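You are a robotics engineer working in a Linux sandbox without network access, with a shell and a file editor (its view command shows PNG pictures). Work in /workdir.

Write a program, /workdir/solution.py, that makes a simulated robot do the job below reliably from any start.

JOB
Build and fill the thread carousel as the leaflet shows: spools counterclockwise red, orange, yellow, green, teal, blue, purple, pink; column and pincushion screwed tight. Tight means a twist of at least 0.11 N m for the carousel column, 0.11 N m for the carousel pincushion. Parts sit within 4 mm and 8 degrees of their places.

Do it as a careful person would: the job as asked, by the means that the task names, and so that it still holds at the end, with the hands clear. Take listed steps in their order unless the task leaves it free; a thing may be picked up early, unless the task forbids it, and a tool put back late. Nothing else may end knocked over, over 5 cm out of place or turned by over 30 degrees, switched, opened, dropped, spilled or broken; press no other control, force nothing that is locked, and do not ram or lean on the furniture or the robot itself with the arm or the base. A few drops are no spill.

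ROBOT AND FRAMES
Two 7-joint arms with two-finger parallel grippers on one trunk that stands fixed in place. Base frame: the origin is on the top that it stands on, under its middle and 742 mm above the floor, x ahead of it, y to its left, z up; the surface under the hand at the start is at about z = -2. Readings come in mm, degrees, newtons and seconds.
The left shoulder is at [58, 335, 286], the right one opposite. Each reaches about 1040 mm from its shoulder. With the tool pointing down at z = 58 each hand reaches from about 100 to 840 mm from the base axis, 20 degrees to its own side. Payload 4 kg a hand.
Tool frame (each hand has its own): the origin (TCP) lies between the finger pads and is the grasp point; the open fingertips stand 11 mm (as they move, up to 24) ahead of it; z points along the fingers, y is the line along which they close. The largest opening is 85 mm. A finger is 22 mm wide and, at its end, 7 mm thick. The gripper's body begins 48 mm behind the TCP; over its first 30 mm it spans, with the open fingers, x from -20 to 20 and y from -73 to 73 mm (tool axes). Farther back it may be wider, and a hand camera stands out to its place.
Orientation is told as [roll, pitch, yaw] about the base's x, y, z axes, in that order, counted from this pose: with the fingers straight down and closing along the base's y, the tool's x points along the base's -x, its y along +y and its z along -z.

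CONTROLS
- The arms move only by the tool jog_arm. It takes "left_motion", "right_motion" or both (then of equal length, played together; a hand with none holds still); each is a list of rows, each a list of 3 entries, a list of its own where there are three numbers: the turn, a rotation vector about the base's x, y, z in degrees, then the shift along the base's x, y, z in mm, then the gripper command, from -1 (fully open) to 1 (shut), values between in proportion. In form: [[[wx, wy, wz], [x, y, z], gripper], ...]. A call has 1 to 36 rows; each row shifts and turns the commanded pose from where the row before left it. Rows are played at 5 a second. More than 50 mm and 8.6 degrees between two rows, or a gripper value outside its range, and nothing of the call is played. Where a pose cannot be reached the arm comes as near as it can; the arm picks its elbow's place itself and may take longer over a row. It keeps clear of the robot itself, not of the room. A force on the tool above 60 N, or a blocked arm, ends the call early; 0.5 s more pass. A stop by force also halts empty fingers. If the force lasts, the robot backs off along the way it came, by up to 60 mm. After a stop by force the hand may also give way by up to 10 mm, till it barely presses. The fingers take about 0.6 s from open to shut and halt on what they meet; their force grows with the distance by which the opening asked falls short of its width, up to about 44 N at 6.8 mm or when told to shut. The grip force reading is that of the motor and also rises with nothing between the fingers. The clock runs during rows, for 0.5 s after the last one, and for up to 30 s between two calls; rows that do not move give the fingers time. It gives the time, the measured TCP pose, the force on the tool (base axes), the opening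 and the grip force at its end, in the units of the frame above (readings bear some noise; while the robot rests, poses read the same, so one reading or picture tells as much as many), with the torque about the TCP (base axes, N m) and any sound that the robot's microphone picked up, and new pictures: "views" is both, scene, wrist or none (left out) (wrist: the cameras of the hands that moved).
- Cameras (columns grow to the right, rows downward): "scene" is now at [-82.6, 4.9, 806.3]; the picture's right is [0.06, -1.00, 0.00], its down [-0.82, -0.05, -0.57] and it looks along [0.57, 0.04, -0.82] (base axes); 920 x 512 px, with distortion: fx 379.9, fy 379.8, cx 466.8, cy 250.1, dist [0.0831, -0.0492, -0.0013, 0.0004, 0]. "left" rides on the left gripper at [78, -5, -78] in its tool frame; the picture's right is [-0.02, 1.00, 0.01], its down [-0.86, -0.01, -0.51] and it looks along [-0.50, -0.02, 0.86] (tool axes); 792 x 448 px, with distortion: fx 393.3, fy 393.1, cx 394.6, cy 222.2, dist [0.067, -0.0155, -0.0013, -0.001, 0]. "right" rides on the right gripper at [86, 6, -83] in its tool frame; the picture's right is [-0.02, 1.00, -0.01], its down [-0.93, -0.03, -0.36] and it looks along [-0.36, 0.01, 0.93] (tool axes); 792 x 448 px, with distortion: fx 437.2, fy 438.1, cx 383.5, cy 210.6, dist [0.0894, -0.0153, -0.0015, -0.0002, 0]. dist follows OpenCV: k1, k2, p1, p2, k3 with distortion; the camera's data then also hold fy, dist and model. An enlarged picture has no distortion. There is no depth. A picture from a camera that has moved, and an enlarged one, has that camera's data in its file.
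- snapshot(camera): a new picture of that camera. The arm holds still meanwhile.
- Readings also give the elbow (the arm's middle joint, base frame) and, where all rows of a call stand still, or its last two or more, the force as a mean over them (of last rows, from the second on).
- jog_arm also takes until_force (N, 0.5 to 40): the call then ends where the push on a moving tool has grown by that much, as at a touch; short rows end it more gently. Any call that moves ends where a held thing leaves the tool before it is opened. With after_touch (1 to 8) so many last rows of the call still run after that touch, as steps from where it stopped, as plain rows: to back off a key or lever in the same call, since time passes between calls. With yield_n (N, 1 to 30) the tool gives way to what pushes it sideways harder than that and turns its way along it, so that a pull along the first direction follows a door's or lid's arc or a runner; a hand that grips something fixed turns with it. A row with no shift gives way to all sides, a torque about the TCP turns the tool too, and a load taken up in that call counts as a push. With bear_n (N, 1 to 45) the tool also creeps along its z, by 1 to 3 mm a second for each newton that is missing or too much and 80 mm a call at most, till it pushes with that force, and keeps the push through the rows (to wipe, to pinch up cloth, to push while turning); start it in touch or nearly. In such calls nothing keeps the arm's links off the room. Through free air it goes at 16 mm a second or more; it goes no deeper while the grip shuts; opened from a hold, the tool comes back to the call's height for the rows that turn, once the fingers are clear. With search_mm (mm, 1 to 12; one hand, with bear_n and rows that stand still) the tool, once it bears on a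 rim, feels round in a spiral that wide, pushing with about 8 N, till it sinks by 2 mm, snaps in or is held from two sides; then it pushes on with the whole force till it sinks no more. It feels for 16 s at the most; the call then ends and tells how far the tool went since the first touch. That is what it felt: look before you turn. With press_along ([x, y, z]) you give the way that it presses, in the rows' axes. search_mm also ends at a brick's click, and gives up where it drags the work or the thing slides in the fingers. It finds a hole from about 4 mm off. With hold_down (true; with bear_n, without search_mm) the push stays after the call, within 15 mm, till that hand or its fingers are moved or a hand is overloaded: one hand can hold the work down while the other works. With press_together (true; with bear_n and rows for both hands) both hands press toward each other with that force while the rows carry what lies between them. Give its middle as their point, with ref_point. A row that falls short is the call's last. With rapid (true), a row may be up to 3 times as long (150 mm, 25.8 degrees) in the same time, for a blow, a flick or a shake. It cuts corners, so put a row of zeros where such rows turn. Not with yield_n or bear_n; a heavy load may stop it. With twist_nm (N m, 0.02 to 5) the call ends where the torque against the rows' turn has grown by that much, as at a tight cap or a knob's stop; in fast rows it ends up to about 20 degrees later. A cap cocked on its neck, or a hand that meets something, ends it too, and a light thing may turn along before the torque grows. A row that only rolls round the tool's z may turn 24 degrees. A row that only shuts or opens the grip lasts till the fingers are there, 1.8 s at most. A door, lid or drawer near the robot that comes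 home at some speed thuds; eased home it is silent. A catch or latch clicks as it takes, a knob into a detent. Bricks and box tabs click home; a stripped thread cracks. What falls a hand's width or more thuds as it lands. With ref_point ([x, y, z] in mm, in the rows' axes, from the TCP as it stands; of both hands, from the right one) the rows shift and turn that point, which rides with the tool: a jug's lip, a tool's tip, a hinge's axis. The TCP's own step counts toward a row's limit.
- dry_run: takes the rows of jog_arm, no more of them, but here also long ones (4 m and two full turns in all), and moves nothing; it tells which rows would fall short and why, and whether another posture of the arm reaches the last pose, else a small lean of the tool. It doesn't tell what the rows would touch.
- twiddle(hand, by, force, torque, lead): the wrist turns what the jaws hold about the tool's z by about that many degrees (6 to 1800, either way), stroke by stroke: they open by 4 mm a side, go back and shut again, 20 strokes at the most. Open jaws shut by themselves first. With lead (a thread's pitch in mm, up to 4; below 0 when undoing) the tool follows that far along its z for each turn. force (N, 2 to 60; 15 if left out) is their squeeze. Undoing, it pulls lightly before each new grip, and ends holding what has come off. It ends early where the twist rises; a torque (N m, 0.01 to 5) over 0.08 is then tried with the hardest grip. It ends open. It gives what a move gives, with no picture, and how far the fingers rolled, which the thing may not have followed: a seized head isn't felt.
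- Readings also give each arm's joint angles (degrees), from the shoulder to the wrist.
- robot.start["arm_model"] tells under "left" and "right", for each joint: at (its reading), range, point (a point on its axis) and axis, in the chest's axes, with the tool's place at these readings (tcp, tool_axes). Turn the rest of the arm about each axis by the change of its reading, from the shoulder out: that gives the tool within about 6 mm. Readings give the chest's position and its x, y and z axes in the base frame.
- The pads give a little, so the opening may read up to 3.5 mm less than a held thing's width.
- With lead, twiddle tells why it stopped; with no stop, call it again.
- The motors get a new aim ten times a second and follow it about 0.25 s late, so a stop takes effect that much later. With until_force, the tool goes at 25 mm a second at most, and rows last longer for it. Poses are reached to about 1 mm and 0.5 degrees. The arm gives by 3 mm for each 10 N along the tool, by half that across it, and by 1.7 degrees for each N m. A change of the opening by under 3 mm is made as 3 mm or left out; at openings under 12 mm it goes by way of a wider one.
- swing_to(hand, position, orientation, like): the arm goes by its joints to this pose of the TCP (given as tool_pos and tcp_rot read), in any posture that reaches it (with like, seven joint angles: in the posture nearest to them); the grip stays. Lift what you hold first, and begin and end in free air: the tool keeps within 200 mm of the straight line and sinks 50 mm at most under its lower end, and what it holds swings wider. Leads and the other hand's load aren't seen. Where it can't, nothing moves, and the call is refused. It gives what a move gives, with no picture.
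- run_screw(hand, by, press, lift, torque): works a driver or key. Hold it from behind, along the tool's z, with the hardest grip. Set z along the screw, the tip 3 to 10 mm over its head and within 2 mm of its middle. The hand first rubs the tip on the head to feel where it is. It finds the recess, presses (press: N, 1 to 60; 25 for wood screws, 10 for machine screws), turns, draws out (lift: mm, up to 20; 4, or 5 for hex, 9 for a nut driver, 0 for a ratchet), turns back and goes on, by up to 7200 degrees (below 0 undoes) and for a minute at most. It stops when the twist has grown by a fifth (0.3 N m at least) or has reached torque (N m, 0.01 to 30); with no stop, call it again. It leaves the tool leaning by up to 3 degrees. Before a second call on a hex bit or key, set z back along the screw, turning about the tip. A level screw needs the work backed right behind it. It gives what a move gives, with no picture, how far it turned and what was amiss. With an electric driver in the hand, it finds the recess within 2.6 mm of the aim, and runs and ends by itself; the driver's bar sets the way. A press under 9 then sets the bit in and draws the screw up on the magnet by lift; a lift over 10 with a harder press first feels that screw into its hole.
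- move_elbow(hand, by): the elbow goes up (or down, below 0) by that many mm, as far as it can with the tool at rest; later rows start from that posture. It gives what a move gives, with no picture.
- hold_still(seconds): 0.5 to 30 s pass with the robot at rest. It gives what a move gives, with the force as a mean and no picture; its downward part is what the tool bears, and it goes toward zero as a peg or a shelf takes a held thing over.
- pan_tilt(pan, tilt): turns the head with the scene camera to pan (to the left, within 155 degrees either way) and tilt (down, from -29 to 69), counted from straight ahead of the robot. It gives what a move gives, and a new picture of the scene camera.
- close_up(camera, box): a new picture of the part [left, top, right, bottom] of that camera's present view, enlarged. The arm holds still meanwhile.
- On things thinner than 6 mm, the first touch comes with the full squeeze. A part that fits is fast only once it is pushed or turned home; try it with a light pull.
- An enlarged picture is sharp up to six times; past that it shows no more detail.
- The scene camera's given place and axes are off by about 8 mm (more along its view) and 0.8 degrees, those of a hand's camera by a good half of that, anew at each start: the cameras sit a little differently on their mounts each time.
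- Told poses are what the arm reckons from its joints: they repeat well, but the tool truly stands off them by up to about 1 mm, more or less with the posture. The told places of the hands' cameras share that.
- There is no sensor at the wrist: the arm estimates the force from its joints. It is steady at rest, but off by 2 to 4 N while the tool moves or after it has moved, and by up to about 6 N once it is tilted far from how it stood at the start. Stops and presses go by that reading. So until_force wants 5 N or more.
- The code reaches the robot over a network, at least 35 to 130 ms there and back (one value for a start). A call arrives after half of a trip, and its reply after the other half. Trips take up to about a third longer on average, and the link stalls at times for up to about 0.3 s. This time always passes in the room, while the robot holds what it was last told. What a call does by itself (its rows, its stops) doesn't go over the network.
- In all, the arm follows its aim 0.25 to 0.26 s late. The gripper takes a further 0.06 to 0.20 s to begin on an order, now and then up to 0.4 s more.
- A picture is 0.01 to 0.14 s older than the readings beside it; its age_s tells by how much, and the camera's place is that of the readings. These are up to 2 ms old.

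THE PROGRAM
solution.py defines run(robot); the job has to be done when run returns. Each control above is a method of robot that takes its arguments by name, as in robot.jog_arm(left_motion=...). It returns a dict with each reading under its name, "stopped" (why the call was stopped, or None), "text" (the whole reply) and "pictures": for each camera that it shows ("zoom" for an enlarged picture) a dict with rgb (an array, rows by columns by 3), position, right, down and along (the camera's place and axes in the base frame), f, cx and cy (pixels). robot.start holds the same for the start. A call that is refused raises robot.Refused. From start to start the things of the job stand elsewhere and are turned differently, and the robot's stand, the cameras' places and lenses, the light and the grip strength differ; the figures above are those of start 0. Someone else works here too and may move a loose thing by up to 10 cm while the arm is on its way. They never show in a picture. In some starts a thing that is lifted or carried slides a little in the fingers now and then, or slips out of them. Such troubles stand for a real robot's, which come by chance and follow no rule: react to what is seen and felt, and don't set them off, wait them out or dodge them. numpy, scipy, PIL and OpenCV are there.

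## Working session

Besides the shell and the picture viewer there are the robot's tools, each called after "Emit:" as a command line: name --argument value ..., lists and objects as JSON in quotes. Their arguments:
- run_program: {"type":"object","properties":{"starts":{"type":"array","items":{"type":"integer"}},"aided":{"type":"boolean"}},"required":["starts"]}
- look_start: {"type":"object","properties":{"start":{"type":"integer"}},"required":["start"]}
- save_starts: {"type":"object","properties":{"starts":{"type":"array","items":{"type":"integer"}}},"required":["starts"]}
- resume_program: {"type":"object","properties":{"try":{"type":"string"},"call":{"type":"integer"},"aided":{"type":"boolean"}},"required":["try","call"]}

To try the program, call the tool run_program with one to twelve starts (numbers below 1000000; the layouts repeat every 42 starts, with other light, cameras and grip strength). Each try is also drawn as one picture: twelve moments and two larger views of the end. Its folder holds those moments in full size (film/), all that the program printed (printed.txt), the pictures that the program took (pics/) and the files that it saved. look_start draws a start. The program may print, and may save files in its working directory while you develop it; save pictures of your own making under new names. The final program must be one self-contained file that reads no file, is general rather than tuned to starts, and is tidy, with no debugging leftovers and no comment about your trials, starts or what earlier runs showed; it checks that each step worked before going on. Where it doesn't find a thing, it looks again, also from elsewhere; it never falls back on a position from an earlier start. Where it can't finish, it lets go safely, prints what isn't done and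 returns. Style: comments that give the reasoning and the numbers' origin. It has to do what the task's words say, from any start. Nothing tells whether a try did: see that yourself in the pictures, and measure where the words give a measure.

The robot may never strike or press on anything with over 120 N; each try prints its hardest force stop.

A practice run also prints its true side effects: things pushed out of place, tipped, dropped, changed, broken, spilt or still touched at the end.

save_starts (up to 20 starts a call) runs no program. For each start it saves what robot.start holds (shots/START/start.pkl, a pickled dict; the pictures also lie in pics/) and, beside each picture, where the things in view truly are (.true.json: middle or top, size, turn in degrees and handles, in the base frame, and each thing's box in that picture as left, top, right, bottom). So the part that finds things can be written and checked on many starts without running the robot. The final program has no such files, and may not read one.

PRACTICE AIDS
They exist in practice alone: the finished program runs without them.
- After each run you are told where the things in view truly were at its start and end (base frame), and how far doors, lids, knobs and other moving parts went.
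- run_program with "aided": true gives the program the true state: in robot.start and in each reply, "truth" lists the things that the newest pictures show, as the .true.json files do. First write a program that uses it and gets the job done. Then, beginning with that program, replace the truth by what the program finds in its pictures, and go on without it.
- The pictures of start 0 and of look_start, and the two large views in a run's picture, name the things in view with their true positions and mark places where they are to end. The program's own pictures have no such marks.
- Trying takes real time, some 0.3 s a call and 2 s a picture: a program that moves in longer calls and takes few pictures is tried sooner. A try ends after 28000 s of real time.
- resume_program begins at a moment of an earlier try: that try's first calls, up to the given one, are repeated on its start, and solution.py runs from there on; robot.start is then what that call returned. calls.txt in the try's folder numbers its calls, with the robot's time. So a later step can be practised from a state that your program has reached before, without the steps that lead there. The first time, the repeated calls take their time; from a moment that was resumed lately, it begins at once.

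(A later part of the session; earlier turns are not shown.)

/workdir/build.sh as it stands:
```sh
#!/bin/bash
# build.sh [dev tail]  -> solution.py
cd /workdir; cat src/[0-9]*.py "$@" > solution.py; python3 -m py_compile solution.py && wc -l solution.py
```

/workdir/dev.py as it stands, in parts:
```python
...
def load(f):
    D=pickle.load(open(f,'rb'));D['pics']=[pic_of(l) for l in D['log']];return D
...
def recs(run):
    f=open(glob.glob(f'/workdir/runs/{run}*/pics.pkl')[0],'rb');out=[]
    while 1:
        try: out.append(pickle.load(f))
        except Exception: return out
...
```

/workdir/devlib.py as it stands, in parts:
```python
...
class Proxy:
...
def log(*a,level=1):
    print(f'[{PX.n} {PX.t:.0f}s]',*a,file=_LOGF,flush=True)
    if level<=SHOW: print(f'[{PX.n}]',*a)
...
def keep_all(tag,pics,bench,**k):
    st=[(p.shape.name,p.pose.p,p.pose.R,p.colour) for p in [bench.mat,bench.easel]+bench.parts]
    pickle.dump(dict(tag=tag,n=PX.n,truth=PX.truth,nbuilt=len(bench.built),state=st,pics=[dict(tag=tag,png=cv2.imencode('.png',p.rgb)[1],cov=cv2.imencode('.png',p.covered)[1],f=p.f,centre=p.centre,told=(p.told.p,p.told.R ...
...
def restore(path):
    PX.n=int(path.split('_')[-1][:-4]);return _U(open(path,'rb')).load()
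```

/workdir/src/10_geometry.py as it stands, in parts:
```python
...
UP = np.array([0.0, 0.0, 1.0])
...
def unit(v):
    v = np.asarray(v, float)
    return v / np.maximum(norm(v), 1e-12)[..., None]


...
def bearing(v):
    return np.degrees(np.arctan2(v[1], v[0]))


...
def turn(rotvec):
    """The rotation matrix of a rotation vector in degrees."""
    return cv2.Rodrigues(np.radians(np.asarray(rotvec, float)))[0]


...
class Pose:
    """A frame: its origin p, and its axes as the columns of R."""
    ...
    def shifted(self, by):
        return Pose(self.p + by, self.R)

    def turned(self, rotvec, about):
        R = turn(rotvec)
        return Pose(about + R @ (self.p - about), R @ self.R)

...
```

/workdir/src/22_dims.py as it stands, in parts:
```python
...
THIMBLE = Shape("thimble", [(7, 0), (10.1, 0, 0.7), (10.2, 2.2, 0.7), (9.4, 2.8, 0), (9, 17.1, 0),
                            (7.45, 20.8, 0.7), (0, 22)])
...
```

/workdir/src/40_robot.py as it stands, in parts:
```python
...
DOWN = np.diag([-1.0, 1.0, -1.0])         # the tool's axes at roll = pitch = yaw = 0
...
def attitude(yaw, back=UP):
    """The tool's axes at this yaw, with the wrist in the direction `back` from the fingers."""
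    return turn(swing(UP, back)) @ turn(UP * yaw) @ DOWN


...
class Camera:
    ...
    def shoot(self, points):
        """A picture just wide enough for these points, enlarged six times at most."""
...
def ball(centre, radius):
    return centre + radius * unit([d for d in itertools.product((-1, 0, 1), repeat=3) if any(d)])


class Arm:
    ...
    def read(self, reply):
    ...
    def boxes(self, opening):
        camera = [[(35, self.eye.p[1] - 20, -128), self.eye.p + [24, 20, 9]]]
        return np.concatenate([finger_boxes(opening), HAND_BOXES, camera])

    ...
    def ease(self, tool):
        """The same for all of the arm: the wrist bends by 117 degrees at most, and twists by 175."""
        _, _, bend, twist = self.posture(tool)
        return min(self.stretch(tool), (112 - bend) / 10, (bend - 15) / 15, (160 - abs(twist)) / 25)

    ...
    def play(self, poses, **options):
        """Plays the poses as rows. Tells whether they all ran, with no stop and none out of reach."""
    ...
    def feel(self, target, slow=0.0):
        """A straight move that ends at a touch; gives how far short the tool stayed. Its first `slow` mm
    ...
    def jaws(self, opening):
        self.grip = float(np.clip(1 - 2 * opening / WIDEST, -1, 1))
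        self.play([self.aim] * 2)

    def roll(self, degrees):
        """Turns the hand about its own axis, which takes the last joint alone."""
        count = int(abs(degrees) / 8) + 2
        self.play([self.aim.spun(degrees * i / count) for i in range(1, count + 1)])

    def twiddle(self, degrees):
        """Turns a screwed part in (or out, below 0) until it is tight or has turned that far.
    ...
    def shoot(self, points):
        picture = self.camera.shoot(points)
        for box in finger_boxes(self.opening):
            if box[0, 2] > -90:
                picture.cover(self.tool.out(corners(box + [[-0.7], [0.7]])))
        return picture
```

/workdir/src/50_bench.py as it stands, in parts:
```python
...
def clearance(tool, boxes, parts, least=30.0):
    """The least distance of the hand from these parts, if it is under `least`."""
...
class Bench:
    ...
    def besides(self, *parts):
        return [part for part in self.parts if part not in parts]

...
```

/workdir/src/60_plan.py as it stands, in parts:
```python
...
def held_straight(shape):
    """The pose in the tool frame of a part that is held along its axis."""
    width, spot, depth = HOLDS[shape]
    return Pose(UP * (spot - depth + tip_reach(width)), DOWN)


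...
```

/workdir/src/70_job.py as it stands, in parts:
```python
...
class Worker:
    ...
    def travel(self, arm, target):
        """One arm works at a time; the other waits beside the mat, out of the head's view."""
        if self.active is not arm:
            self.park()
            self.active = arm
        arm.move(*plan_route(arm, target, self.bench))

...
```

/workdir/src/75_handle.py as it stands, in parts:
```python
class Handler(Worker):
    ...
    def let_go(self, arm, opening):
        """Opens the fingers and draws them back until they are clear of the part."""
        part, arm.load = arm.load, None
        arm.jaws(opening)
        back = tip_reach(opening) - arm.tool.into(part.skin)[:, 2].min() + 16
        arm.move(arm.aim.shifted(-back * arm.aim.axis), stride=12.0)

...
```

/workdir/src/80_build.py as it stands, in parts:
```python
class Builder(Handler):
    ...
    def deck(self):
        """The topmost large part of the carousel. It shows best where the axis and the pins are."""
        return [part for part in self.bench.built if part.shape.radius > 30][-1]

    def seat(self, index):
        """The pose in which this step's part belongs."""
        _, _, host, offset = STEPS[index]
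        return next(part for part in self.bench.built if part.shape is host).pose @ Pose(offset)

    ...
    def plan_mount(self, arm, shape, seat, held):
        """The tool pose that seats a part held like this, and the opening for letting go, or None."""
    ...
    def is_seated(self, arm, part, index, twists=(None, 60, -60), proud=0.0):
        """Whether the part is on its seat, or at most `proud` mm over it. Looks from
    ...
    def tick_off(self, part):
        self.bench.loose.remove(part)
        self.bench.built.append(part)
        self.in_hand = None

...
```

Emit:
run_program --starts '[2,4,5,8,9,14,16,17]' --aided true

```text
start 2: the program ran to its end; ended at 1372 s after 685 calls; force stops 0; side effects: none; picture: runs/020_start2/film.png
truly, at the start (base frame, mm): carousel base middle [523.0, 43.0, 46.0], turned 86.0 degrees; bearing ring middle [613.0, -319.0, 15.0], turned 49.0 degrees; large turntable middle [436.0, -224.0, 29.0], turned 156.0 degrees; carousel spool middle [445.0, 228.0, 31.0], turned -177.0 degrees; carousel spool middle [533.0, 187.0, 31.0], turned -40.0 degrees; carousel spool middle [595.0, 252.0, 31.0], turned 34.0 degrees; carousel spool middle [672.0, 177.0, 13.0], turned 94.0 degrees; carousel spool middle [350.0, 220.0, 31.0], turned -130.0 degrees; carousel spool middle [528.0, 284.0, 31.0], turned -105.0 degrees; carousel spool middle [516.0, 423.0, 31.0], turned 61.0 degrees; carousel spool middle [381.0, 267.0, 31.0], turned 7.0 degrees; small turntable middle [430.0, 390.0, 23.0], turned -2.0 degrees; carousel bobbin middle [504.0, -56.0, 15.0], turned 143.0 degrees; carousel thimble middle [362.0, -60.0, 20.0], turned -10.0 degrees; carousel bobbin middle [616.0, -45.0, 15.0], turned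 -7.0 degrees; carousel thimble middle [617.0, 329.0, 20.0], turned -35.0 degrees
truly, at the end (base frame, mm): carousel base middle [523.0, 43.0, 46.0], turned 86.0 degrees; large turntable middle [524.0, 43.0, 61.0], turned 179.0 degrees; carousel spool middle [573.0, 90.0, 72.0], turned 175.0 degrees; carousel spool middle [525.0, 110.0, 72.0], turned -49.0 degrees; carousel spool middle [476.0, 92.0, 72.0], turned 20.0 degrees; carousel spool middle [456.0, 44.0, 72.0], turned -164.0 degrees; carousel spool middle [474.0, -4.0, 72.0], turned -159.0 degrees; carousel spool middle [522.0, -26.0, 72.0], turned -145.0 degrees; carousel spool middle [571.0, -6.0, 72.0], turned 21.0 degrees; carousel spool middle [592.0, 41.0, 72.0], turned -63.0 degrees; small turntable middle [523.0, 43.0, 136.0], turned -39.0 degrees; carousel bobbin middle [483.0, 27.0, 136.0], turned -144.0 degrees; carousel thimble middle [516.0, 0.0, 141.0], turned 30.0 degrees; carousel bobbin middle [557.0, 15.0, 136.0], turned 12.0 degrees; carousel thimble middle [564.0, 59.0, 141.0], turned -14.0 degrees; carousel bobbin middle [530.0, 86.0, 136.0], turned -94.0 degrees
[685] END 20 of 20

start 4: the program ran to its end; ended at 1432 s after 698 calls; force stops 0; side effects: none; picture: runs/020_start4/film.png
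truly, at the start (base frame, mm): carousel base middle [453.0, 61.0, 41.0], turned -91.0 degrees; bearing ring middle [408.0, -135.0, 10.0], turned -14.0 degrees; large turntable middle [477.0, -251.0, 24.0], turned 156.0 degrees; carousel spool middle [591.0, 284.0, 26.0], turned 45.0 degrees; carousel spool middle [367.0, -43.0, 26.0], turned 69.0 degrees; carousel spool middle [578.0, 244.0, 26.0], turned -112.0 degrees; carousel spool middle [560.0, 177.0, 26.0], turned 178.0 degrees; carousel spool middle [462.0, 206.0, 26.0], turned -121.0 degrees; carousel spool middle [470.0, 360.0, 26.0], turned -98.0 degrees; carousel spool middle [502.0, 348.0, 26.0], turned -79.0 degrees; carousel spool middle [551.0, 357.0, 26.0], turned -124.0 degrees; small turntable middle [326.0, 352.0, 18.0], turned -80.0 degrees; carousel bobbin middle [359.0, -113.0, 10.0], turned 19.0 degrees; carousel thimble middle [342.0, 150.0, 15.0], turned 112.0 degrees; carousel bobbin middle [453.0, -140.0, 10.0], turned -43.0 degrees; carousel thimble middle [644.0, -180.0, 15.0], turned -162.0 degrees
truly, at the end (base frame, mm): carousel base middle [452.0, 62.0, 41.0], turned -99.0 degrees; large turntable middle [452.0, 62.0, 56.0], turned -180.0 degrees; carousel spool middle [499.0, 111.0, 67.0], turned 21.0 degrees; carousel spool middle [452.0, 130.0, 67.0], turned 95.0 degrees; carousel spool middle [404.0, 110.0, 67.0], turned -135.0 degrees; carousel spool middle [384.0, 61.0, 67.0], turned 126.0 degrees; carousel spool middle [405.0, 14.0, 67.0], turned -154.0 degrees; carousel spool middle [452.0, -6.0, 67.0], turned -133.0 degrees; carousel spool middle [500.0, 14.0, 67.0], turned -104.0 degrees; carousel spool middle [520.0, 62.0, 67.0], turned 151.0 degrees; small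 turntable middle [452.0, 62.0, 131.0], turned -120.0 degrees; carousel bobbin middle [495.0, 62.0, 131.0], turned 40.0 degrees; carousel thimble middle [474.0, 99.0, 136.0], turned 74.0 degrees; carousel bobbin middle [430.0, 99.0, 131.0], turned -32.0 degrees; carousel thimble middle [408.0, 61.0, 136.0], turned -179.0 degrees; carousel bobbin middle [430.0, 24.0, 131.0], turned 167.0 degrees
[698] END 20 of 20

start 5: the program ran to its end; ended at 1240 s after 578 calls; force stops 0; side effects: none; picture: runs/020_start5/film.png
truly, at the start (base frame, mm): carousel base middle [598.0, 23.0, 39.0], turned -98.0 degrees; bearing ring middle [633.0, -361.0, 7.0], turned 11.0 degrees; large turntable middle [448.0, -295.0, 21.0], turned -6.0 degrees; carousel spool middle [480.0, 228.0, 23.0], turned -69.0 degrees; carousel spool middle [479.0, 98.0, 23.0], turned -68.0 degrees; carousel spool middle [402.0, 179.0, 23.0], turned -180.0 degrees; carousel spool middle [343.0, 52.0, 6.0], turned 88.0 degrees; carousel spool middle [623.0, 118.0, 23.0], turned 85.0 degrees; carousel spool middle [537.0, 358.0, 23.0], turned -154.0 degrees; carousel spool middle [525.0, 293.0, 23.0], turned 86.0 degrees; carousel spool middle [654.0, 277.0, 23.0], turned 112.0 degrees; small turntable middle [434.0, 357.0, 15.0], turned 65.0 degrees; carousel bobbin middle [645.0, -257.0, 7.0], turned -27.0 degrees; carousel thimble middle [643.0, 389.0, 0.0], turned 166.0 degrees; carousel bobbin middle [354.0, -159.0, 1.0], turned 83.0 degrees; carousel thimble middle [418.0, 222.0, 12.0], turned -38.0 degrees
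truly, at the end (base frame, mm): carousel base middle [597.0, 23.0, 39.0], turned -107.0 degrees; large turntable middle [597.0, 23.0, 53.0], turned 17.0 degrees; carousel spool middle [628.0, 83.0, 64.0], turned -87.0 degrees; carousel spool middle [577.0, 88.0, 64.0], turned -65.0 degrees; carousel spool middle [537.0, 55.0, 64.0], turned 132.0 degrees; carousel spool middle [531.0, 3.0, 64.0], turned -34.0 degrees; carousel spool middle [564.0, -37.0, 64.0], turned 17.0 degrees; carousel spool middle [616.0, -42.0, 64.0], turned 169.0 degrees; carousel spool middle [656.0, -9.0, 64.0], turned -2.0 degrees; carousel spool middle [661.0, 43.0, 64.0], turned 63.0 degrees; small turntable middle [597.0, 23.0, 128.0], turned 21.0 degrees; carousel bobbin middle [563.0, 51.0, 128.0], turned -37.0 degrees; carousel thimble middle [631.0, -4.0, 133.0], turned -110.0 degrees; carousel bobbin middle [590.0, -20.0, 128.0], turned 141.0 degrees; carousel thimble middle [556.0, 8.0, 133.0], turned 3.0 degrees; carousel bobbin middle [637.0, 39.0, 128.0], turned -123.0 degrees
[578] END 20 of 20

start 8: the program ran to its end; ended at 1328 s after 646 calls; force stops 0; side effects: none; picture: runs/020_start8/film.png
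truly, at the start (base frame, mm): carousel base middle [457.0, -19.0, 45.0], turned 89.0 degrees; bearing ring middle [619.0, -314.0, 13.0], turned 92.0 degrees; large turntable middle [459.0, -278.0, 27.0], turned 41.0 degrees; carousel spool middle [518.0, 220.0, 29.0], turned 40.0 degrees; carousel spool middle [553.0, 287.0, 29.0], turned 134.0 degrees; carousel spool middle [342.0, 163.0, 29.0], turned -170.0 degrees; carousel spool middle [567.0, 127.0, 29.0], turned -142.0 degrees; carousel spool middle [556.0, 381.0, 12.0], turned 10.0 degrees; carousel spool middle [620.0, -35.0, 29.0], turned -67.0 degrees; carousel spool middle [605.0, 183.0, 29.0], turned -104.0 degrees; carousel spool middle [622.0, 46.0, 29.0], turned 161.0 degrees; small turntable middle [414.0, 335.0, 21.0], turned 98.0 degrees; carousel bobbin middle [330.0, 57.0, 8.0], turned -151.0 degrees; carousel thimble middle [410.0, 97.0, 18.0], turned 82.0 degrees; carousel bobbin middle [358.0, -91.0, 13.0], turned 170.0 degrees; carousel thimble middle [461.0, 95.0, 18.0], turned 92.0 degrees
truly, at the end (base frame, mm): carousel base middle [454.0, -15.0, 45.0], turned 71.0 degrees; bearing ring middle [454.0, -15.0, 33.0], turned 114.0 degrees; large turntable middle [454.0, -16.0, 59.0], turned 57.0 degrees; carousel spool middle [491.0, 42.0, 70.0], turned 5.0 degrees; carousel spool middle [440.0, 51.0, 70.0], turned 87.0 degrees; carousel spool middle [397.0, 21.0, 70.0], turned 122.0 degrees; carousel spool middle [387.0, -30.0, 70.0], turned 158.0 degrees; carousel spool middle [418.0, -73.0, 70.0], turned 0.0 degrees; carousel spool middle [469.0, -82.0, 70.0], turned -89.0 degrees; carousel spool middle [511.0, -52.0, 70.0], turned -101.0 degrees; carousel spool middle [521.0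, -1.0, 70.0], turned 133.0 degrees; small turntable middle [454.0, -15.0, 134.0], turned 41.0 degrees; carousel bobbin middle [463.0, -58.0, 134.0], turned -180.0 degrees; carousel thimble middle [421.0, -43.0, 139.0], turned 74.0 degrees; carousel bobbin middle [413.0, -1.0, 134.0], turned 170.0 degrees; carousel thimble middle [446.0, 27.0, 139.0], turned 143.0 degrees
[646] END 20 of 20

start 9: the program ran to its end; ended at 1071 s after 508 calls; force stops 0; side effects: none; picture: runs/020_start9/film.png
truly, at the start (base frame, mm): carousel base middle [557.0, -37.0, 42.0], turned 58.0 degrees; bearing ring middle [602.0, -405.0, 10.0], turned 57.0 degrees; large turntable middle [476.0, -300.0, 24.0], turned -163.0 degrees; carousel spool middle [530.0, 305.0, 26.0], turned 91.0 degrees; carousel spool middle [627.0, 223.0, 26.0], turned 33.0 degrees; carousel spool middle [686.0, 116.0, 9.0], turned -80.0 degrees; carousel spool middle [545.0, 196.0, 26.0], turned 80.0 degrees; carousel spool middle [635.0, 293.0, 26.0], turned -126.0 degrees; carousel spool middle [527.0, 125.0, 26.0], turned -49.0 degrees; carousel spool middle [440.0, 144.0, 26.0], turned 152.0 degrees; carousel spool middle [457.0, 299.0, 26.0], turned -112.0 degrees; small turntable middle [343.0, 277.0, 17.0], turned 2.0 degrees; carousel bobbin middle [599.0, -231.0, 10.0], turned -144.0 degrees; carousel thimble middle [377.0, -47.0, 15.0], turned 112.0 degrees; carousel bobbin middle [661.0, -396.0, 10.0], turned 125.0 degrees; carousel thimble middle [389.0, -113.0, 15.0], turned -180.0 degrees
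truly, at the end (base frame, mm): carousel base middle [556.0, -35.0, 42.0], turned 49.0 degrees; large turntable middle [556.0, -35.0, 56.0], turned -146.0 degrees; carousel spool middle [612.0, 3.0, 67.0], turned 59.0 degrees; carousel spool middle [568.0, 31.0, 67.0], turned 8.0 degrees; carousel spool middle [517.0, 20.0, 67.0], turned -49.0 degrees; carousel spool middle [489.0, -23.0, 67.0], turned 6.0 degrees; carousel spool middle [499.0, -73.0, 67.0], turned -162.0 degrees; carousel spool middle [543.0, -102.0, 67.0], turned -75.0 degrees; carousel spool middle [594.0, -92.0, 67.0], turned 155.0 degrees; carousel spool middle [623.0, -48.0, 67.0], turned 170.0 degrees; small turntable middle [556.0, -35.0, 131.0], turned -49.0 degrees; carousel bobbin middle [570.0, 7.0, 131.0], turned 171.0 degrees; carousel thimble middle [599.0, -26.0, 136.0], turned 83.0 degrees; carousel bobbin middle [512.0, -44.0, 131.0], turned 169.0 degrees; carousel thimble middle [527.0, -2.0, 136.0], turned -69.0 degrees; carousel bobbin middle [585.0, -67.0, 131.0], turned -116.0 degrees
[508] END 20 of 20

start 14: the program ran to its end; ended at 1203 s after 578 calls; force stops 0; side effects: none; picture: runs/020_start14/film.png
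truly, at the start (base frame, mm): carousel base middle [440.0, 65.0, 41.0], turned 102.0 degrees; bearing ring middle [696.0, -155.0, 7.0], turned -77.0 degrees; large turntable middle [516.0, -194.0, 24.0], turned 155.0 degrees; carousel spool middle [392.0, 249.0, 26.0], turned 179.0 degrees; carousel spool middle [475.0, 263.0, 26.0], turned -39.0 degrees; carousel spool middle [525.0, 432.0, 26.0], turned -179.0 degrees; carousel spool middle [568.0, 180.0, 26.0], turned -78.0 degrees; carousel spool middle [553.0, 334.0, 26.0], turned -109.0 degrees; carousel spool middle [607.0, 442.0, 26.0], turned -87.0 degrees; carousel spool middle [613.0, 377.0, 26.0], turned 148.0 degrees; carousel spool middle [547.0, 270.0, 26.0], turned -17.0 degrees; small turntable middle [393.0, 416.0, 18.0], turned 169.0 degrees; carousel bobbin middle [677.0, 88.0, 4.0], turned -90.0 degrees; carousel thimble middle [478.0, 217.0, 15.0], turned 95.0 degrees; carousel bobbin middle [384.0, 166.0, 10.0], turned 162.0 degrees; carousel thimble middle [521.0, -56.0, 15.0], turned 12.0 degrees
truly, at the end (base frame, mm): carousel base middle [440.0, 64.0, 41.0], turned 101.0 degrees; large turntable middle [440.0, 64.0, 56.0], turned -176.0 degrees; carousel spool middle [484.0, 116.0, 67.0], turned 158.0 degrees; carousel spool middle [435.0, 132.0, 67.0], turned -48.0 degrees; carousel spool middle [389.0, 108.0, 67.0], turned 152.0 degrees; carousel spool middle [372.0, 59.0, 67.0], turned -128.0 degrees; carousel spool middle [396.0, 12.0, 67.0], turned -170.0 degrees; carousel spool middle [446.0, -3.0, 67.0], turned -137.0 degrees; carousel spool middle [492.0, 20.0, 67.0], turned 128.0 degrees; carousel spool middle [508.0, 69.0, 67.0], turned -77.0 degrees; small turntable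 middle [440.0, 64.0, 131.0], turned 125.0 degrees; carousel bobbin middle [421.0, 25.0, 131.0], turned 42.0 degrees; carousel thimble middle [458.0, 104.0, 136.0], turned -14.0 degrees; carousel bobbin middle [415.0, 100.0, 131.0], turned -172.0 degrees; carousel thimble middle [396.0, 60.0, 136.0], turned 62.0 degrees; carousel bobbin middle [483.0, 68.0, 131.0], turned -31.0 degrees
[578] END 20 of 20

start 16: the program ran to its end; ended at 1207 s after 567 calls; force stops 0; side effects: none; picture: runs/020_start16/film.png
truly, at the start (base frame, mm): carousel base middle [476.0, 42.0, 38.0], turned 0.0 degrees; bearing ring middle [573.0, -296.0, 7.0], turned -29.0 degrees; large turntable middle [400.0, -238.0, 21.0], turned 55.0 degrees; carousel spool middle [585.0, 36.0, 23.0], turned 84.0 degrees; carousel spool middle [496.0, 455.0, 5.0], turned 4.0 degrees; carousel spool middle [468.0, 250.0, 23.0], turned -4.0 degrees; carousel spool middle [482.0, 384.0, 23.0], turned 166.0 degrees; carousel spool middle [393.0, 255.0, 23.0], turned 54.0 degrees; carousel spool middle [582.0, 255.0, 23.0], turned 105.0 degrees; carousel spool middle [528.0, 281.0, 23.0], turned 152.0 degrees; carousel spool middle [551.0, 370.0, 23.0], turned -75.0 degrees; small turntable middle [341.0, 358.0, 15.0], turned 139.0 degrees; carousel bobbin middle [447.0, 190.0, 7.0], turned 110.0 degrees; carousel thimble middle [607.0, -63.0, 0.0], turned 96.0 degrees; carousel bobbin middle [535.0, -125.0, 7.0], turned -178.0 degrees; carousel thimble middle [379.0, 164.0, 12.0], turned -121.0 degrees
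truly, at the end (base frame, mm): carousel base middle [476.0, 42.0, 38.0], turned -2.0 degrees; large turntable middle [476.0, 42.0, 53.0], turned 83.0 degrees; carousel spool middle [529.0, 84.0, 64.0], turned 82.0 degrees; carousel spool middle [484.0, 109.0, 64.0], turned -79.0 degrees; carousel spool middle [434.0, 95.0, 64.0], turned -18.0 degrees; carousel spool middle [408.0, 50.0, 64.0], turned 82.0 degrees; carousel spool middle [423.0, -1.0, 64.0], turned 22.0 degrees; carousel spool middle [468.0, -26.0, 64.0], turned 71.0 degrees; carousel spool middle [518.0, -12.0, 64.0], turned 129.0 degrees; carousel spool middle [543.0, 34.0, 64.0], turned -157.0 degrees; small turntable middle [475.0, 42.0, 128.0], turned 98.0 degrees; carousel bobbin middle [516.0, 25.0, 128.0], turned 99.0 degrees; carousel thimble middle [481.0, -1.0, 133.0], turned -40.0 degrees; carousel bobbin middle [441.0, 15.0, 128.0], turned -131.0 degrees; carousel thimble middle [510.0, 68.0, 133.0], turned -73.0 degrees; carousel bobbin middle [469.0, 85.0, 128.0], turned 32.0 degrees
[567] END 20 of 20

start 17: the program ran to its end; ended at 532 s after 314 calls; force stops 0; side effects: none; picture: runs/020_start17/film.png
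truly, at the start (base frame, mm): carousel base middle [628.0, 32.0, 47.0], turned -167.0 degrees; bearing ring middle [634.0, -341.0, 15.0], turned -60.0 degrees; large turntable middle [470.0, -218.0, 29.0], turned -83.0 degrees; carousel spool middle [418.0, 190.0, 31.0], turned 4.0 degrees; carousel spool middle [420.0, 257.0, 31.0], turned -133.0 degrees; carousel spool middle [643.0, 216.0, 31.0], turned -12.0 degrees; carousel spool middle [600.0, 398.0, 31.0], turned -32.0 degrees; carousel spool middle [649.0, 399.0, 31.0], turned -122.0 degrees; carousel spool middle [616.0, 321.0, 31.0], turned 113.0 degrees; carousel spool middle [415.0, 125.0, 31.0], turned 53.0 degrees; carousel spool middle [621.0, 157.0, 31.0], turned -48.0 degrees; small turntable middle [429.0, 375.0, 23.0], turned 177.0 degrees; carousel bobbin middle [584.0, -347.0, 15.0], turned -21.0 degrees; carousel thimble middle [481.0, -102.0, 20.0], turned 98.0 degrees; carousel bobbin middle [401.0, -120.0, 15.0], turned 64.0 degrees; carousel thimble middle [644.0, -241.0, 20.0], turned -62.0 degrees
truly, at the end (base frame, mm): carousel base middle [628.0, 32.0, 47.0], turned -167.0 degrees; bearing ring middle [628.0, 32.0, 35.0], turned -20.0 degrees; large turntable middle [628.0, 33.0, 61.0], turned -66.0 degrees; carousel spool middle [653.0, 96.0, 72.0], turned 3.0 degrees; carousel spool middle [601.0, 95.0, 72.0], turned -143.0 degrees; carousel spool middle [565.0, 58.0, 72.0], turned -22.0 degrees; carousel spool middle [566.0, 6.0, 72.0], turned -82.0 degrees; carousel spool middle [603.0, -31.0, 72.0], turned -162.0 degrees; carousel spool middle [655.0, -30.0, 72.0], turned 93.0 degrees; carousel spool middle [415.0, 125.0, 31.0], turned 53.0 degrees; carousel spool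 middle [621.0, 157.0, 31.0], turned -48.0 degrees; small turntable middle [429.0, 375.0, 23.0], turned 177.0 degrees; carousel bobbin middle [584.0, -347.0, 15.0], turned -21.0 degrees; carousel thimble middle [481.0, -102.0, 20.0], turned 98.0 degrees; carousel bobbin middle [401.0, -120.0, 15.0], turned 64.0 degrees; carousel thimble middle [644.0, -241.0, 20.0], turned -62.0 degrees
Stopped because no purple spool is in view and in reach. Not yet on the carousel: purple spool, pink spool, column, small turntable, bobbin, bobbin, bobbin, thimble, thimble, thimble, collar, pincushion.
[314] END 8 of 20
```

```bash
cd /workdir; awk 'NR%6==1' mon.log | head -8; cat > tr.sh <<'E'
#!/bin/bash
for d in runs/$1_start*; do echo "== $d $(grep -E '   twist' $d/log.txt | awk '{printf "%s ",$4}') | $(grep -E '   twiddle [0-9]' $d/log.txt | awk '{printf "%d%s ",$4,($5=="None"?"":"!")}')"; grep -E "TROUBLE|JAM|SEARCH|LAG|PARK|Error|crack" $d/log.txt | cut -c1-${2:-130}; done
E
chmod +x tr.sh; ./tr.sh 020
```

```text
10:27:13 0.09 MemAvailable: 3731160 kB
10:39:13 0.56 MemAvailable: 2229444 kB
10:51:13 0.19 MemAvailable: 2537420 kB
11:03:13 0.09 MemAvailable: 2487828 kB
== runs/020_start14 0.07 0.24 0.17 0.21 0.52  | 910 1591! 2! 920 1422! 
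== runs/020_start16 0.22 0.18 0.83  | 910 1540! 900 1401! 
== runs/020_start17  | 
[218 364s] TROUBLE no purple spool is in view and in reach
[243 396s] TROUBLE no purple spool is in view and in reach
[266 435s] TROUBLE no purple spool is in view and in reach
[289 475s] TROUBLE no purple spool is in view and in reach
[312 514s] TROUBLE no purple spool is in view and in reach
== runs/020_start2 0.23 0.26 0.76  | 910 1453! 910 1402! 
[307 522s] TROUBLE the spool would not stand up
== runs/020_start4 0.46 0.57  | 920 1463! 910 1412! 
[463 899s] TROUBLE the right hand did not get to [336. 254.  45.]
[507 983s] TROUBLE the thimble slipped out of the fingers
[543 1051s] TROUBLE the thimble is not where it was
[573 1105s] TROUBLE the thimble is not where it was
== runs/020_start5 0.24 0.24 0.60  | 910 1479! 890 1431! 
== runs/020_start8 0.14 0.13 0.07 0.07 0.09 0.10 0.13 0.12 0.29 0.26 0.00 0.02 0.56  | 920 1602! 2! 2! 2! 1! 920 1107! 290! 
[405 808s] TROUBLE the column does not come tight
== runs/020_start9 0.28 0.23 0.67  | 910 1412! 840 1419! 
```

```bash
cd /workdir && python3 -c "
import cv2,numpy as np
a=[cv2.imread(f'runs/020_start{s}/film.png') for s in (17,8)]
cv2.imwrite('pics/m.png',np.hstack([cv2.resize(i[730:870,200:420],None,fx=3.5,fy=3.5,interpolation=cv2.INTER_CUBIC) for i in a]))"; grep -E "sight|twiddle [0-9]|twist " runs/020_start8/log.txt | grep -v "!" | awk '/twiddle|twist/{print;p=2;next} p>0{print;p--}' | cut -c1-140; python3 -c "
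import json;d=json.load(open('shots/17/pics/000_scene.true.json'));print(str(d)[:900])"
```

```text
[361 664s]    twiddle 920.0 None at [457.6 -18.6 133.7] j7 -175.2
[362 728s]    twiddle 1602.0 the twist at the wrist rose to the torque asked for at [457.2 -19.  131.3] j7 -123.6
[368 738s]    twist 0.14
[372 742s]    twist 0.13
[373 753s]    twiddle 2.0 the twist at the wrist rose to the torque asked for at [456.8 -18.7 131.6] j7 -23.0
[379 760s]    twist 0.07
[383 764s]    twist 0.07
[384 775s]    twiddle 2.0 the twist at the wrist rose to the torque asked for at [457.6 -18.6 132. ] j7 -23.2
[390 781s]    twist 0.09
[394 786s]    twist 0.10
[395 797s]    twiddle 2.0 the twist at the wrist rose to the torque asked for at [458.1 -18.5 131.8] j7 -22.7
[401 803s]    twist 0.13
[405 808s]    twist 0.12
[408 815s]    sight large turntable 0.59 pins 0.59 shift [ 0.9  0.3 -1. ] spin -0.1 tilt 0.2
[410 820s]    sight large turntable 0.54 pins 0.55 shift [-0.9 -0.3  1. ] spin -0.0 tilt 0.2
[416 840s]    twiddle 1.0 the twist at the wrist rose to the torque asked for at [456.8 -18.9 138.1] j7 -5.1
[422 846s]    twist 0.29
[426 850s]    twist 0.26
[430 855s]    sight large turntable 0.54 pins 0.55 shift [-0.   0.2 -0.2] spin -0.0 tilt 0.2
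[439 879s]    sight large turntable 0.55 pins 0.58 shift [ 0.  -0.5 -0.3] spin -0.3 tilt 0.1
[623 1211s]    twiddle 920.0 None at [456.8 -18.9 192.2] j7 -175.8
[624 1258s]    twiddle 1107.0 the arm has no room for the strokes at [456.8 -19.3 192.7] j7 -176.4
[630 1270s]    twist 0.00
[634 1275s]    twist 0.02
[635 1304s]    twiddle 290.0 the twist at the wrist rose to the torque asked for at [452.7 -14.6 191.2] j7 -132.1
[641 1314s]    twist 0.56
[644 1317s]    sight small turntable 0.44 pins 0.38 shift [-2.9  3.4  0.1] spin -17.6 tilt 0.2
{'time_s': 0.0, 'things': [{'name': 'carousel base', 'centre': [628.0, 32.0, 47.0], 'size': [140.0, 140.0, 75.0], 'yaw': -167.0, 'tilt': 0, 'foot_top_z': [9.0, 84.0], 'box': [483, 204, 527, 238]}, {'name': 'bearing ring', 'centre': [634.0, -341.0, 15.0], 'size': [34.0, 32.0, 12.0], 'yaw': -60.0, 'tilt': 0, 'foot_top_z': [9.0, 21.0], 'box': [621, 237, 634, 248]}, {'name': 'large turntable', 'centre': [470.0, -218.0, 29.0], 'size': [180.0, 180.0, 40.0], 'yaw': -83.0, 'tilt': 0, 'foot_top_z': [9.0, 49.0], 'box': [552, 252, 618, 308]}, {'name': 'carousel spool', 'centre': [418.0, 190.0, 31.0], 'size': [31.0, 29.0, 44.0], 'yaw': 4.0, 'tilt': 0, 'foot_top_z': [9.0, 53.0], 'box': [435, 251, 445, 268]}, {'name': 'carousel spool', 'centre': [420.0, 257.0, 31.0], 'size': [31.0, 29.0, 44.0], 'yaw': -133.0, 'tilt': 0, 'foot_top_z': [9.0, 53.0], 'box': [412, 246, 424, 263]}, {'name': 'carousel spool'
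```

View /workdir/pics/m.png

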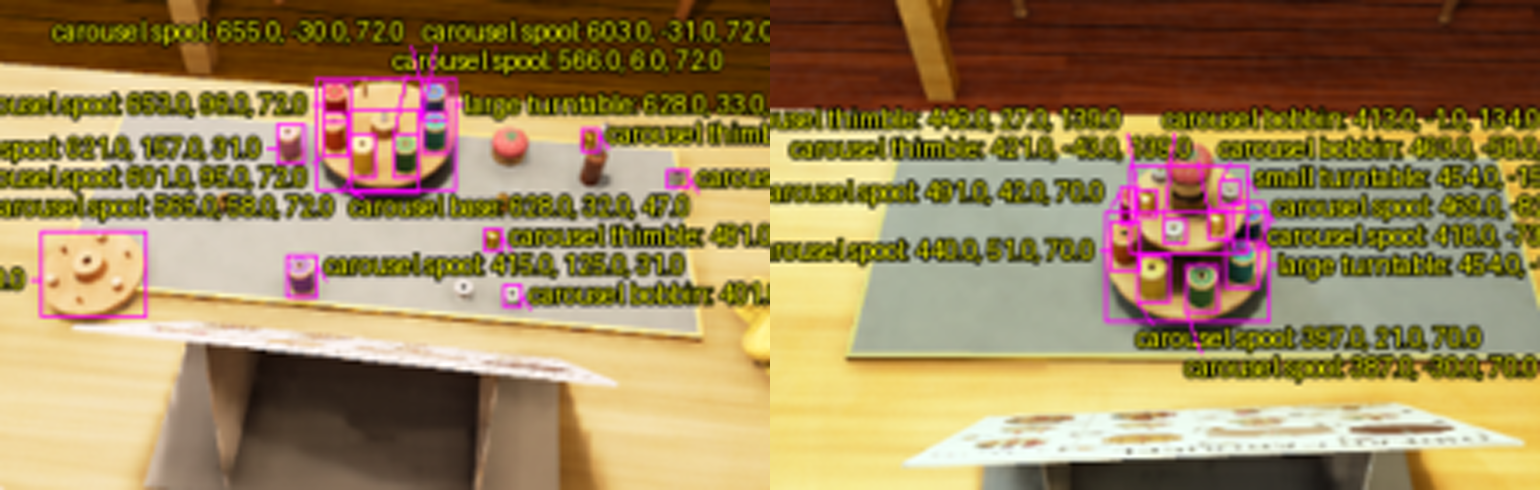

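```bash
cd /workdir && python3 - <<'E'
exec(open('dev.py').read())
for run in ('020_start9','020_start8'):
  R=recs(run)
  seen=0
  for r in R:
    t=[x for x in (r['truth'] or []) if any(k in x['name'] for k in ('column','cushion','collar'))]
    if t and r['nbuilt']>=11 and (r['nbuilt']<13 or r['nbuilt']>18): print(r['n'],r['tag'],len(r['truth']),[(x['name'][-7:],x['yaw'],x['foot_top_z']) for x in t]);seen+=1
  print(run,seen,sorted({len(r['truth'] or []) for r in R}))
E
grep -n "checkpoint screw" runs/020_start9/log.txt; cat runs/018_start7/printed.txt | cut -c1-70 | head -40
```

```text
020_start9 0 [16]
020_start8 0 [16]
132:[306 527s] checkpoint screw
229:[496 927s] checkpoint screw
```

```bash
cd /workdir && grep -E "held" runs/018_start7/log.txt | cut -c1-90 | head -30; python3 - <<'E'
exec(open('dev.py').read())
R=recs('020_start9')
for r in R[-3:]: print(r['n'],r['tag'],[(x['name'][-6:],x['centre'][2]) for x in r['truth']])
E
```

```text
[345 692s] undo held 0.01
[348 696s] -42 held 0.03 rise 0.08 turned 5.7 sprang 0.0 92.0 []
[352 700s] -36 held -0.01 rise 0.03 turned 6.2 sprang 0.0 92.0 []
[355 703s] -30 held 0.00 rise -0.09 turned 5.9 sprang 0.0 92.0 []
[358 707s] -24 held 0.07 rise 0.06 turned 5.8 sprang 0.5 92.0 []
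[361 711s] -18 held 0.06 rise 0.06 turned 5.6 sprang 0.0 92.0 []
[364 715s] -12 held 0.10 rise 0.00 turned 6.2 sprang 0.0 92.0 []
[367 719s] -6 held 0.15 rise 0.15 turned 5.8 sprang 0.5 92.0 []
[370 723s] 0 held 0.10 rise 0.11 turned 5.6 sprang 0.5 92.0 []
[374 727s] 6 held 0.23 rise 0.13 turned 5.5 sprang 0.5 92.0 []
[377 730s] 12 held 0.33 rise 0.30 turned 5.4 sprang 0.5 92.0 []
[380 734s] 18 held 0.31 rise 0.42 turned 5.2 sprang 0.5 92.0 []
[383 738s] 24 held 0.21 rise 0.27 turned 6.0 sprang 0.0 92.0 []
[386 742s] 30 held 0.25 rise 0.27 turned -354.3 sprang 0.5 92.0 []
[389 746s] 36 held 0.37 rise 0.35 turned 5.3 sprang 0.5 92.0 []
[392 750s] 42 held 0.29 rise 0.33 turned 5.2 sprang 0.0 92.0 []
[396 754s] 48 held 0.31 rise 0.25 turned 6.3 sprang 0.0 92.0 []
[399 758s] 54 held 0.34 rise 0.36 turned 5.9 sprang 0.0 92.0 []
[402 762s] 60 held 0.50 rise 0.47 turned 5.8 sprang 0.0 92.0 []
[405 767s] 66 held 0.47 rise 0.44 turned 6.0 sprang -0.0 92.0 []
[408 771s] 72 held 0.37 rise 0.40 turned 6.0 sprang 0.0 92.0 []
[411 775s] 78 held 0.56 rise 0.53 turned 6.1 sprang 0.0 92.0 []
[414 779s] 84 held 0.51 rise 0.54 turned 5.9 sprang 0.0 92.0 []
491 gauge pincushion [('l base', 42.0), ('g ring', 30.0), ('ntable', 56.0), (' spool', 67.0), (' spool', 67.0), (' spool', 67.0), (' spool', 67.0), (' spool', 67.0), (' spool', 67.0), (' spool', 67.0), (' spool', 67.0), ('ntable', 131.0), ('bobbin', 131.0), ('himble', 136.0), ('bobbin', 131.0), ('himble', 136.0)]
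507 sight [('l base', 42.0), ('g ring', 30.0), ('ntable', 56.0), (' spool', 67.0), (' spool', 67.0), (' spool', 67.0), (' spool', 67.0), (' spool', 67.0), (' spool', 67.0), (' spool', 67.0), (' spool', 67.0), ('ntable', 131.0), ('bobbin', 131.0), ('himble', 136.0), ('bobbin', 131.0), ('himble', 136.0)]
507 seated [('l base', 42.0), ('g ring', 30.0), ('ntable', 56.0), (' spool', 67.0), (' spool', 67.0), (' spool', 67.0), (' spool', 67.0), (' spool', 67.0), (' spool', 67.0), (' spool', 67.0), (' spool', 67.0), ('ntable', 131.0), ('bobbin', 131.0), ('himble', 136.0), ('bobbin', 131.0), ('himble', 136.0)]
```

```bash
cd /workdir && cat > tail_x.py <<'E'
def run(robot):
    global PX
    PX=Proxy(robot)
    job=restore('/workdir/runs/020_start9/state_496.pkl')
    arm=job.active;part=arm.load
    def tr():
        t=PX.snapshot(camera=arm.side)['truth']
        return len(t),[(x['name'][-9:],x['yaw']) for x in t if any(k in x['name'] for k in ('base','small','column','cushion','collar'))]
    try:
        log(tr(),level=0)
        arm.twiddle(1150);log(tr(),level=0)
        arm.roll(-120)
        a=1150
        for i in range(26):
            arm.jaws(0);arm.roll(14);t1=arm.torque[2];arm.jaws(56);a+=14
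            t=t1-arm.torque[2]
            log(a,'%.2f'%t,tr()[1],level=0)
            if i%4==3: arm.roll(-40)
            if t>.55: break
        job.let_go(arm,56)
        job.is_seated(arm,part,19,[0]);job.tick_off(part)
        # spin test
        th=job.bench.built[16];job.in_hand=th
        tool,op=job.plan_mount(arm,THIMBLE,job.seat(15),Pose(held_straight(THIMBLE).p,turn([0,0,0])@DOWN)) or (None,None)
        log('plan',tool is not None,level=0)
        c=job.deck.pose.p
        out=unit((arm.shoulder-c)*[1,1,0])
        th=max([p for p in job.bench.built if p.shape is THIMBLE],key=lambda p:(p.pose.p-c)@out)
        out=unit((th.pose.p-c)*[1,1,0])
        R=attitude(bearing(out),unit(UP+out*.8))
        tool=Pose(th.pose.p+UP*12-R[:,2]*19,R)
        log(arm.ease(tool),clearance(tool,arm.boxes(30),job.bench.besides(th)),level=0)
        arm.jaws(30);job.travel(arm,tool.shifted(-40*tool.axis));log(arm.feel(tool),level=0);arm.jaws(0)
        log(arm.opening,arm.force,tr(),level=0)
        arm.play([arm.aim.turned(UP*a,c) for a in range(1,16)])
        log(arm.opening,arm.force,tr(),level=0)
    except BaseException: log(traceback.format_exc()[-700:],level=0)
E
./build.sh devlib.py tail_x.py; grep -B28 "would not stand" runs/020_start2/log.txt | grep -E "pick|put down|inspect" | cut -c1-120; grep -B7 -A1 TROUBLE runs/020_start4/log.txt | cut -c1-230 | grep -v checkpoint
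```

```text
1835 solution.py
[243 422s] put down green spool at [568.4 221.2  24. ] tilt 90 tool [ 0.  0. -1.]
[251 436s] inspect green spool 0.60 moved [-0.6  0.2 -0.5] tilt 90
[254 440s] pick green spool left cost 30.1 open 45 score 0.64 moved [ 0.4 -0.1  0.2]
[258 446s] put down green spool at [568.4 221.   24. ] tilt 90 tool [-0. -0. -1.]
[266 459s] inspect green spool 0.60 moved [-0.6 -0.1 -0.7] tilt 90
[269 463s] pick green spool left cost 30.1 open 45 score 0.63 moved [0.1 0.1 0.3]
[273 469s] put down green spool at [568.4 221.   24. ] tilt 90 tool [-0. -0. -1.]
[281 483s] inspect green spool 0.61 moved [-0.5 -0.2 -0.9] tilt 90
[284 486s] pick green spool left cost 30.1 open 45 score 0.63 moved [0.2 0.1 0.2]
[288 492s] put down green spool at [568.4 221.1  24. ] tilt 90 tool [-0. -0. -1.]
[296 506s] inspect green spool 0.59 moved [-0.9 -0.2 -1.3] tilt 90
[299 510s] pick green spool left cost 30.1 open 45 score 0.62 moved [ 0.3 -0.   0.3]
[303 516s] put down green spool at [568.4 221.   24. ] tilt 90 tool [-0. -0. -1.]
[449 867s]    at [-0.2 -0.1 -0. ] F [ 0.6 -1.1 -2.4] joints [ 55.5  63.5 -18.7  54.6  18.7  64.4 107.7]
[455 881s] inspect thimble 0.59 moved [ 0.9  0.7 -1.4] tilt 89
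[458 886s] pick thimble right cost 18.8 open 33 score 0.58 moved [0.4 0.3 0.2]
[460 890s]    grip 19.2 at [ 0.3  0.3 -0.2] F [ 0.6 -2.9 -1.9]
[462 892s]    gauge 0.56 foot [-9.1  0.2 26.4] change [ 0.2  0.5 -0.2] lean [  0.1 -59.8]
[462 892s] put down thimble at [350.2 249.    5.7] tilt 9 tool [ 0.7 -0.3 -0.6]
[463 899s]    ! jog_arm right hand out of reach, approached as far as the arm can: row 17 (row 17: the arm would meet the other arm; short by 0.0 mm and 3.0 degrees)
[463 899s] TROUBLE the right hand did not get to [336. 254.  45.]
--
[470 919s]    at [0.6 0.1 0. ] F [-0.7 -1.6 -1.1] joints [-50.1  81.3 -57.9  68.9  14.1  73.1 110.2]
[498 963s] survey 3 / 3  margin 0
[500 971s] inspect thimble 0.66 moved [-0.1 -0.2  0.1] tilt 0
[503 974s] pick thimble right cost 0.0 open 33 score 0.67 moved [ 0.  -0.1  0.1]
[505 978s]    grip 19.2 at [ 0.5 -0.1 -0.1] F [ 0.8 -2.4 -2. ]
[507 983s]    ! jog_arm heard: thud stopped in row 18 (right hand): the held thing left the tool; the commanded pose is now the measured one
[507 983s] TROUBLE the thimble slipped out of the fingers
--
[512 995s]    sight small turntable 0.45 pins 0.42 shift [-0.8 -0.9 -0.1] spin 0.2 tilt 0.2
[512 995s]    seated 0.10 off [ 4.4 -0.7  0.1] tilt 0.8
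[514 998s]    sight small turntable 0.48 pins 0.42 shift [-0.2 -0.1 -0.4] spin -0.1 tilt 0.4
[514 998s]    seated 0.09 off [ 1.1 -4.6 -0. ] tilt 0.8
[538 1035s] survey 3 / 3 thimble [708. 374.   9.] t45 e1.0 margin 0
[543 1051s] inspect thimble 0.17 moved [-0.9 27.  -0.1] tilt 44
[543 1051s] TROUBLE the thimble is not where it was
[546 1058s]    sight small turntable 0.52 pins 0.47 shift [1.  1.  0.5] spin -0.2 tilt 0.0
[568 1089s] survey 3 / 3 thimble [712. 418.   4.] t90 e1.0 margin 0
[573 1105s] inspect thimble 0.00 moved [-8.  18.7  0.9] tilt 10
[573 1105s] TROUBLE the thimble is not where it was
```

Emit:
resume_program --try "020_start9" --call 496 --aided true

```text
start 9: the program ran to its end; ended at 1143 s after 107 calls; force stops 0; side effects: carousel thimble2 is still touched; picture: runs/021_start9/film.png
truly, at the start (base frame, mm): carousel base middle [557.0, -37.0, 42.0], turned 58.0 degrees; bearing ring middle [602.0, -405.0, 10.0], turned 57.0 degrees; large turntable middle [476.0, -300.0, 24.0], turned -163.0 degrees; carousel spool middle [530.0, 305.0, 26.0], turned 91.0 degrees; carousel spool middle [627.0, 223.0, 26.0], turned 33.0 degrees; carousel spool middle [686.0, 116.0, 9.0], turned -80.0 degrees; carousel spool middle [545.0, 196.0, 26.0], turned 80.0 degrees; carousel spool middle [635.0, 293.0, 26.0], turned -126.0 degrees; carousel spool middle [527.0, 125.0, 26.0], turned -49.0 degrees; carousel spool middle [440.0, 144.0, 26.0], turned 152.0 degrees; carousel spool middle [457.0, 299.0, 26.0], turned -112.0 degrees; small turntable middle [343.0, 277.0, 17.0], turned 2.0 degrees; carousel bobbin middle [599.0, -231.0, 10.0], turned -144.0 degrees; carousel thimble middle [377.0, -47.0, 15.0], turned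 112.0 degrees; carousel bobbin middle [661.0, -396.0, 10.0], turned 125.0 degrees; carousel thimble middle [389.0, -113.0, 15.0], turned -180.0 degrees
truly, at the end (base frame, mm): carousel base middle [556.0, -37.0, 42.0], turned 56.0 degrees; large turntable middle [557.0, -37.0, 56.0], turned -140.0 degrees; carousel spool middle [609.0, 7.0, 67.0], turned 65.0 degrees; carousel spool middle [563.0, 30.0, 67.0], turned 13.0 degrees; carousel spool middle [513.0, 15.0, 67.0], turned -44.0 degrees; carousel spool middle [489.0, -31.0, 67.0], turned 11.0 degrees; carousel spool middle [504.0, -80.0, 67.0], turned -156.0 degrees; carousel spool middle [551.0, -105.0, 67.0], turned -70.0 degrees; carousel spool middle [600.0, -89.0, 67.0], turned 160.0 degrees; carousel spool middle [625.0, -43.0, 67.0], turned 175.0 degrees; small turntable middle [557.0, -36.0, 131.0], turned -27.0 degrees; carousel bobbin middle [555.0, 8.0, 131.0], turned 166.0 degrees; carousel thimble middle [594.0, -12.0, 136.0], turned 104.0 degrees; carousel bobbin middle [520.0, -60.0, 131.0], turned -171.0 degrees; carousel thimble middle [518.0, -16.0, 136.0], turned -46.0 degrees; carousel bobbin middle [596.0, -56.0, 131.0], turned -95.0 degrees
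[497] (16, [('usel base', 58.0), ('turntable', -41.0)])
[502] (16, [('usel base', 58.0), ('turntable', -41.0)])
[507] 1164 0.03 [('usel base', 58.0), ('turntable', -41.0)]
[511] 1178 -0.05 [('usel base', 58.0), ('turntable', -41.0)]
[515] 1192 0.00 [('usel base', 58.0), ('turntable', -41.0)]
[519] 1206 0.00 [('usel base', 58.0), ('turntable', -41.0)]
[524] 1220 -0.06 [('usel base', 58.0), ('turntable', -41.0)]
[528] 1234 0.04 [('usel base', 58.0), ('turntable', -41.0)]
[532] 1248 0.01 [('usel base', 58.0), ('turntable', -41.0)]
[536] 1262 0.01 [('usel base', 58.0), ('turntable', -41.0)]
[541] 1276 0.00 [('usel base', 58.0), ('turntable', -41.0)]
[545] 1290 -0.05 [('usel base', 58.0), ('turntable', -41.0)]
[549] 1304 0.00 [('usel base', 58.0), ('turntable', -41.0)]
[553] 1318 0.10 [('usel base', 58.0), ('turntable', -41.0)]
[558] 1332 0.02 [('usel base', 58.0), ('turntable', -41.0)]
[562] 1346 -0.15 [('usel base', 58.0), ('turntable', -41.0)]
[566] 1360 -0.01 [('usel base', 58.0), ('turntable', -41.0)]
[570] 1374 -0.02 [('usel base', 58.0), ('turntable', -41.0)]
[575] 1388 0.00 [('usel base', 58.0), ('turntable', -41.0)]
[579] 1402 0.10 [('usel base', 58.0), ('turntable', -41.0)]
[583] 1416 0.03 [('usel base', 58.0), ('turntable', -41.0)]
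[587] 1430 0.24 [('usel base', 58.0), ('turntable', -41.0)]
[592] 1444 0.63 [('usel base', 56.0), ('turntable', -42.0)]
[596] plan True
[596] 1.765023282242181 1.5388922991891127
[599] -0.393482952093227
[601] 19.3 [ 0.1  3.  -1. ] (16, [('usel base', 56.0), ('turntable', -42.0)])
[603] 19.3 [ 0.5  3.5 -3.3] (16, [('usel base', 56.0), ('turntable', -27.0)])
```

```bash
cd /workdir && cat > tail_x.py <<'E'
def run(robot):
    global PX
    PX=Proxy(robot)
    job=restore('/workdir/runs/020_start8/state_360.pkl')
    arm=job.active;part=arm.load;top=job.seat(10).p+UP*50
    def pic(tag): keep_all(tag,[arm.shoot(ball(top,18))],job.bench,top=top)
    try:
        arm.twiddle(1330);a=1330;pic(f'{a} 0')
        for i in range(34):
            arm.jaws(0);t0=arm.torque[2];arm.roll(10);t1=arm.torque[2];F=arm.force;arm.jaws(36);a+=10
            t=t1-arm.torque[2];arm.roll(-10)
            log(a,'%.2f %.2f'%(t,t1-t0),F,level=1);pic(f'{a} {t:.2f}')
            if t>.5: break
    except BaseException: log(traceback.format_exc()[-700:],level=0)
E
grep -n "checkpoint screw" runs/020_start8/log.txt; ./build.sh devlib.py tail_x.py
```

```text
156:[360 602s] checkpoint screw
285:[622 1148s] checkpoint screw
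1812 solution.py
```

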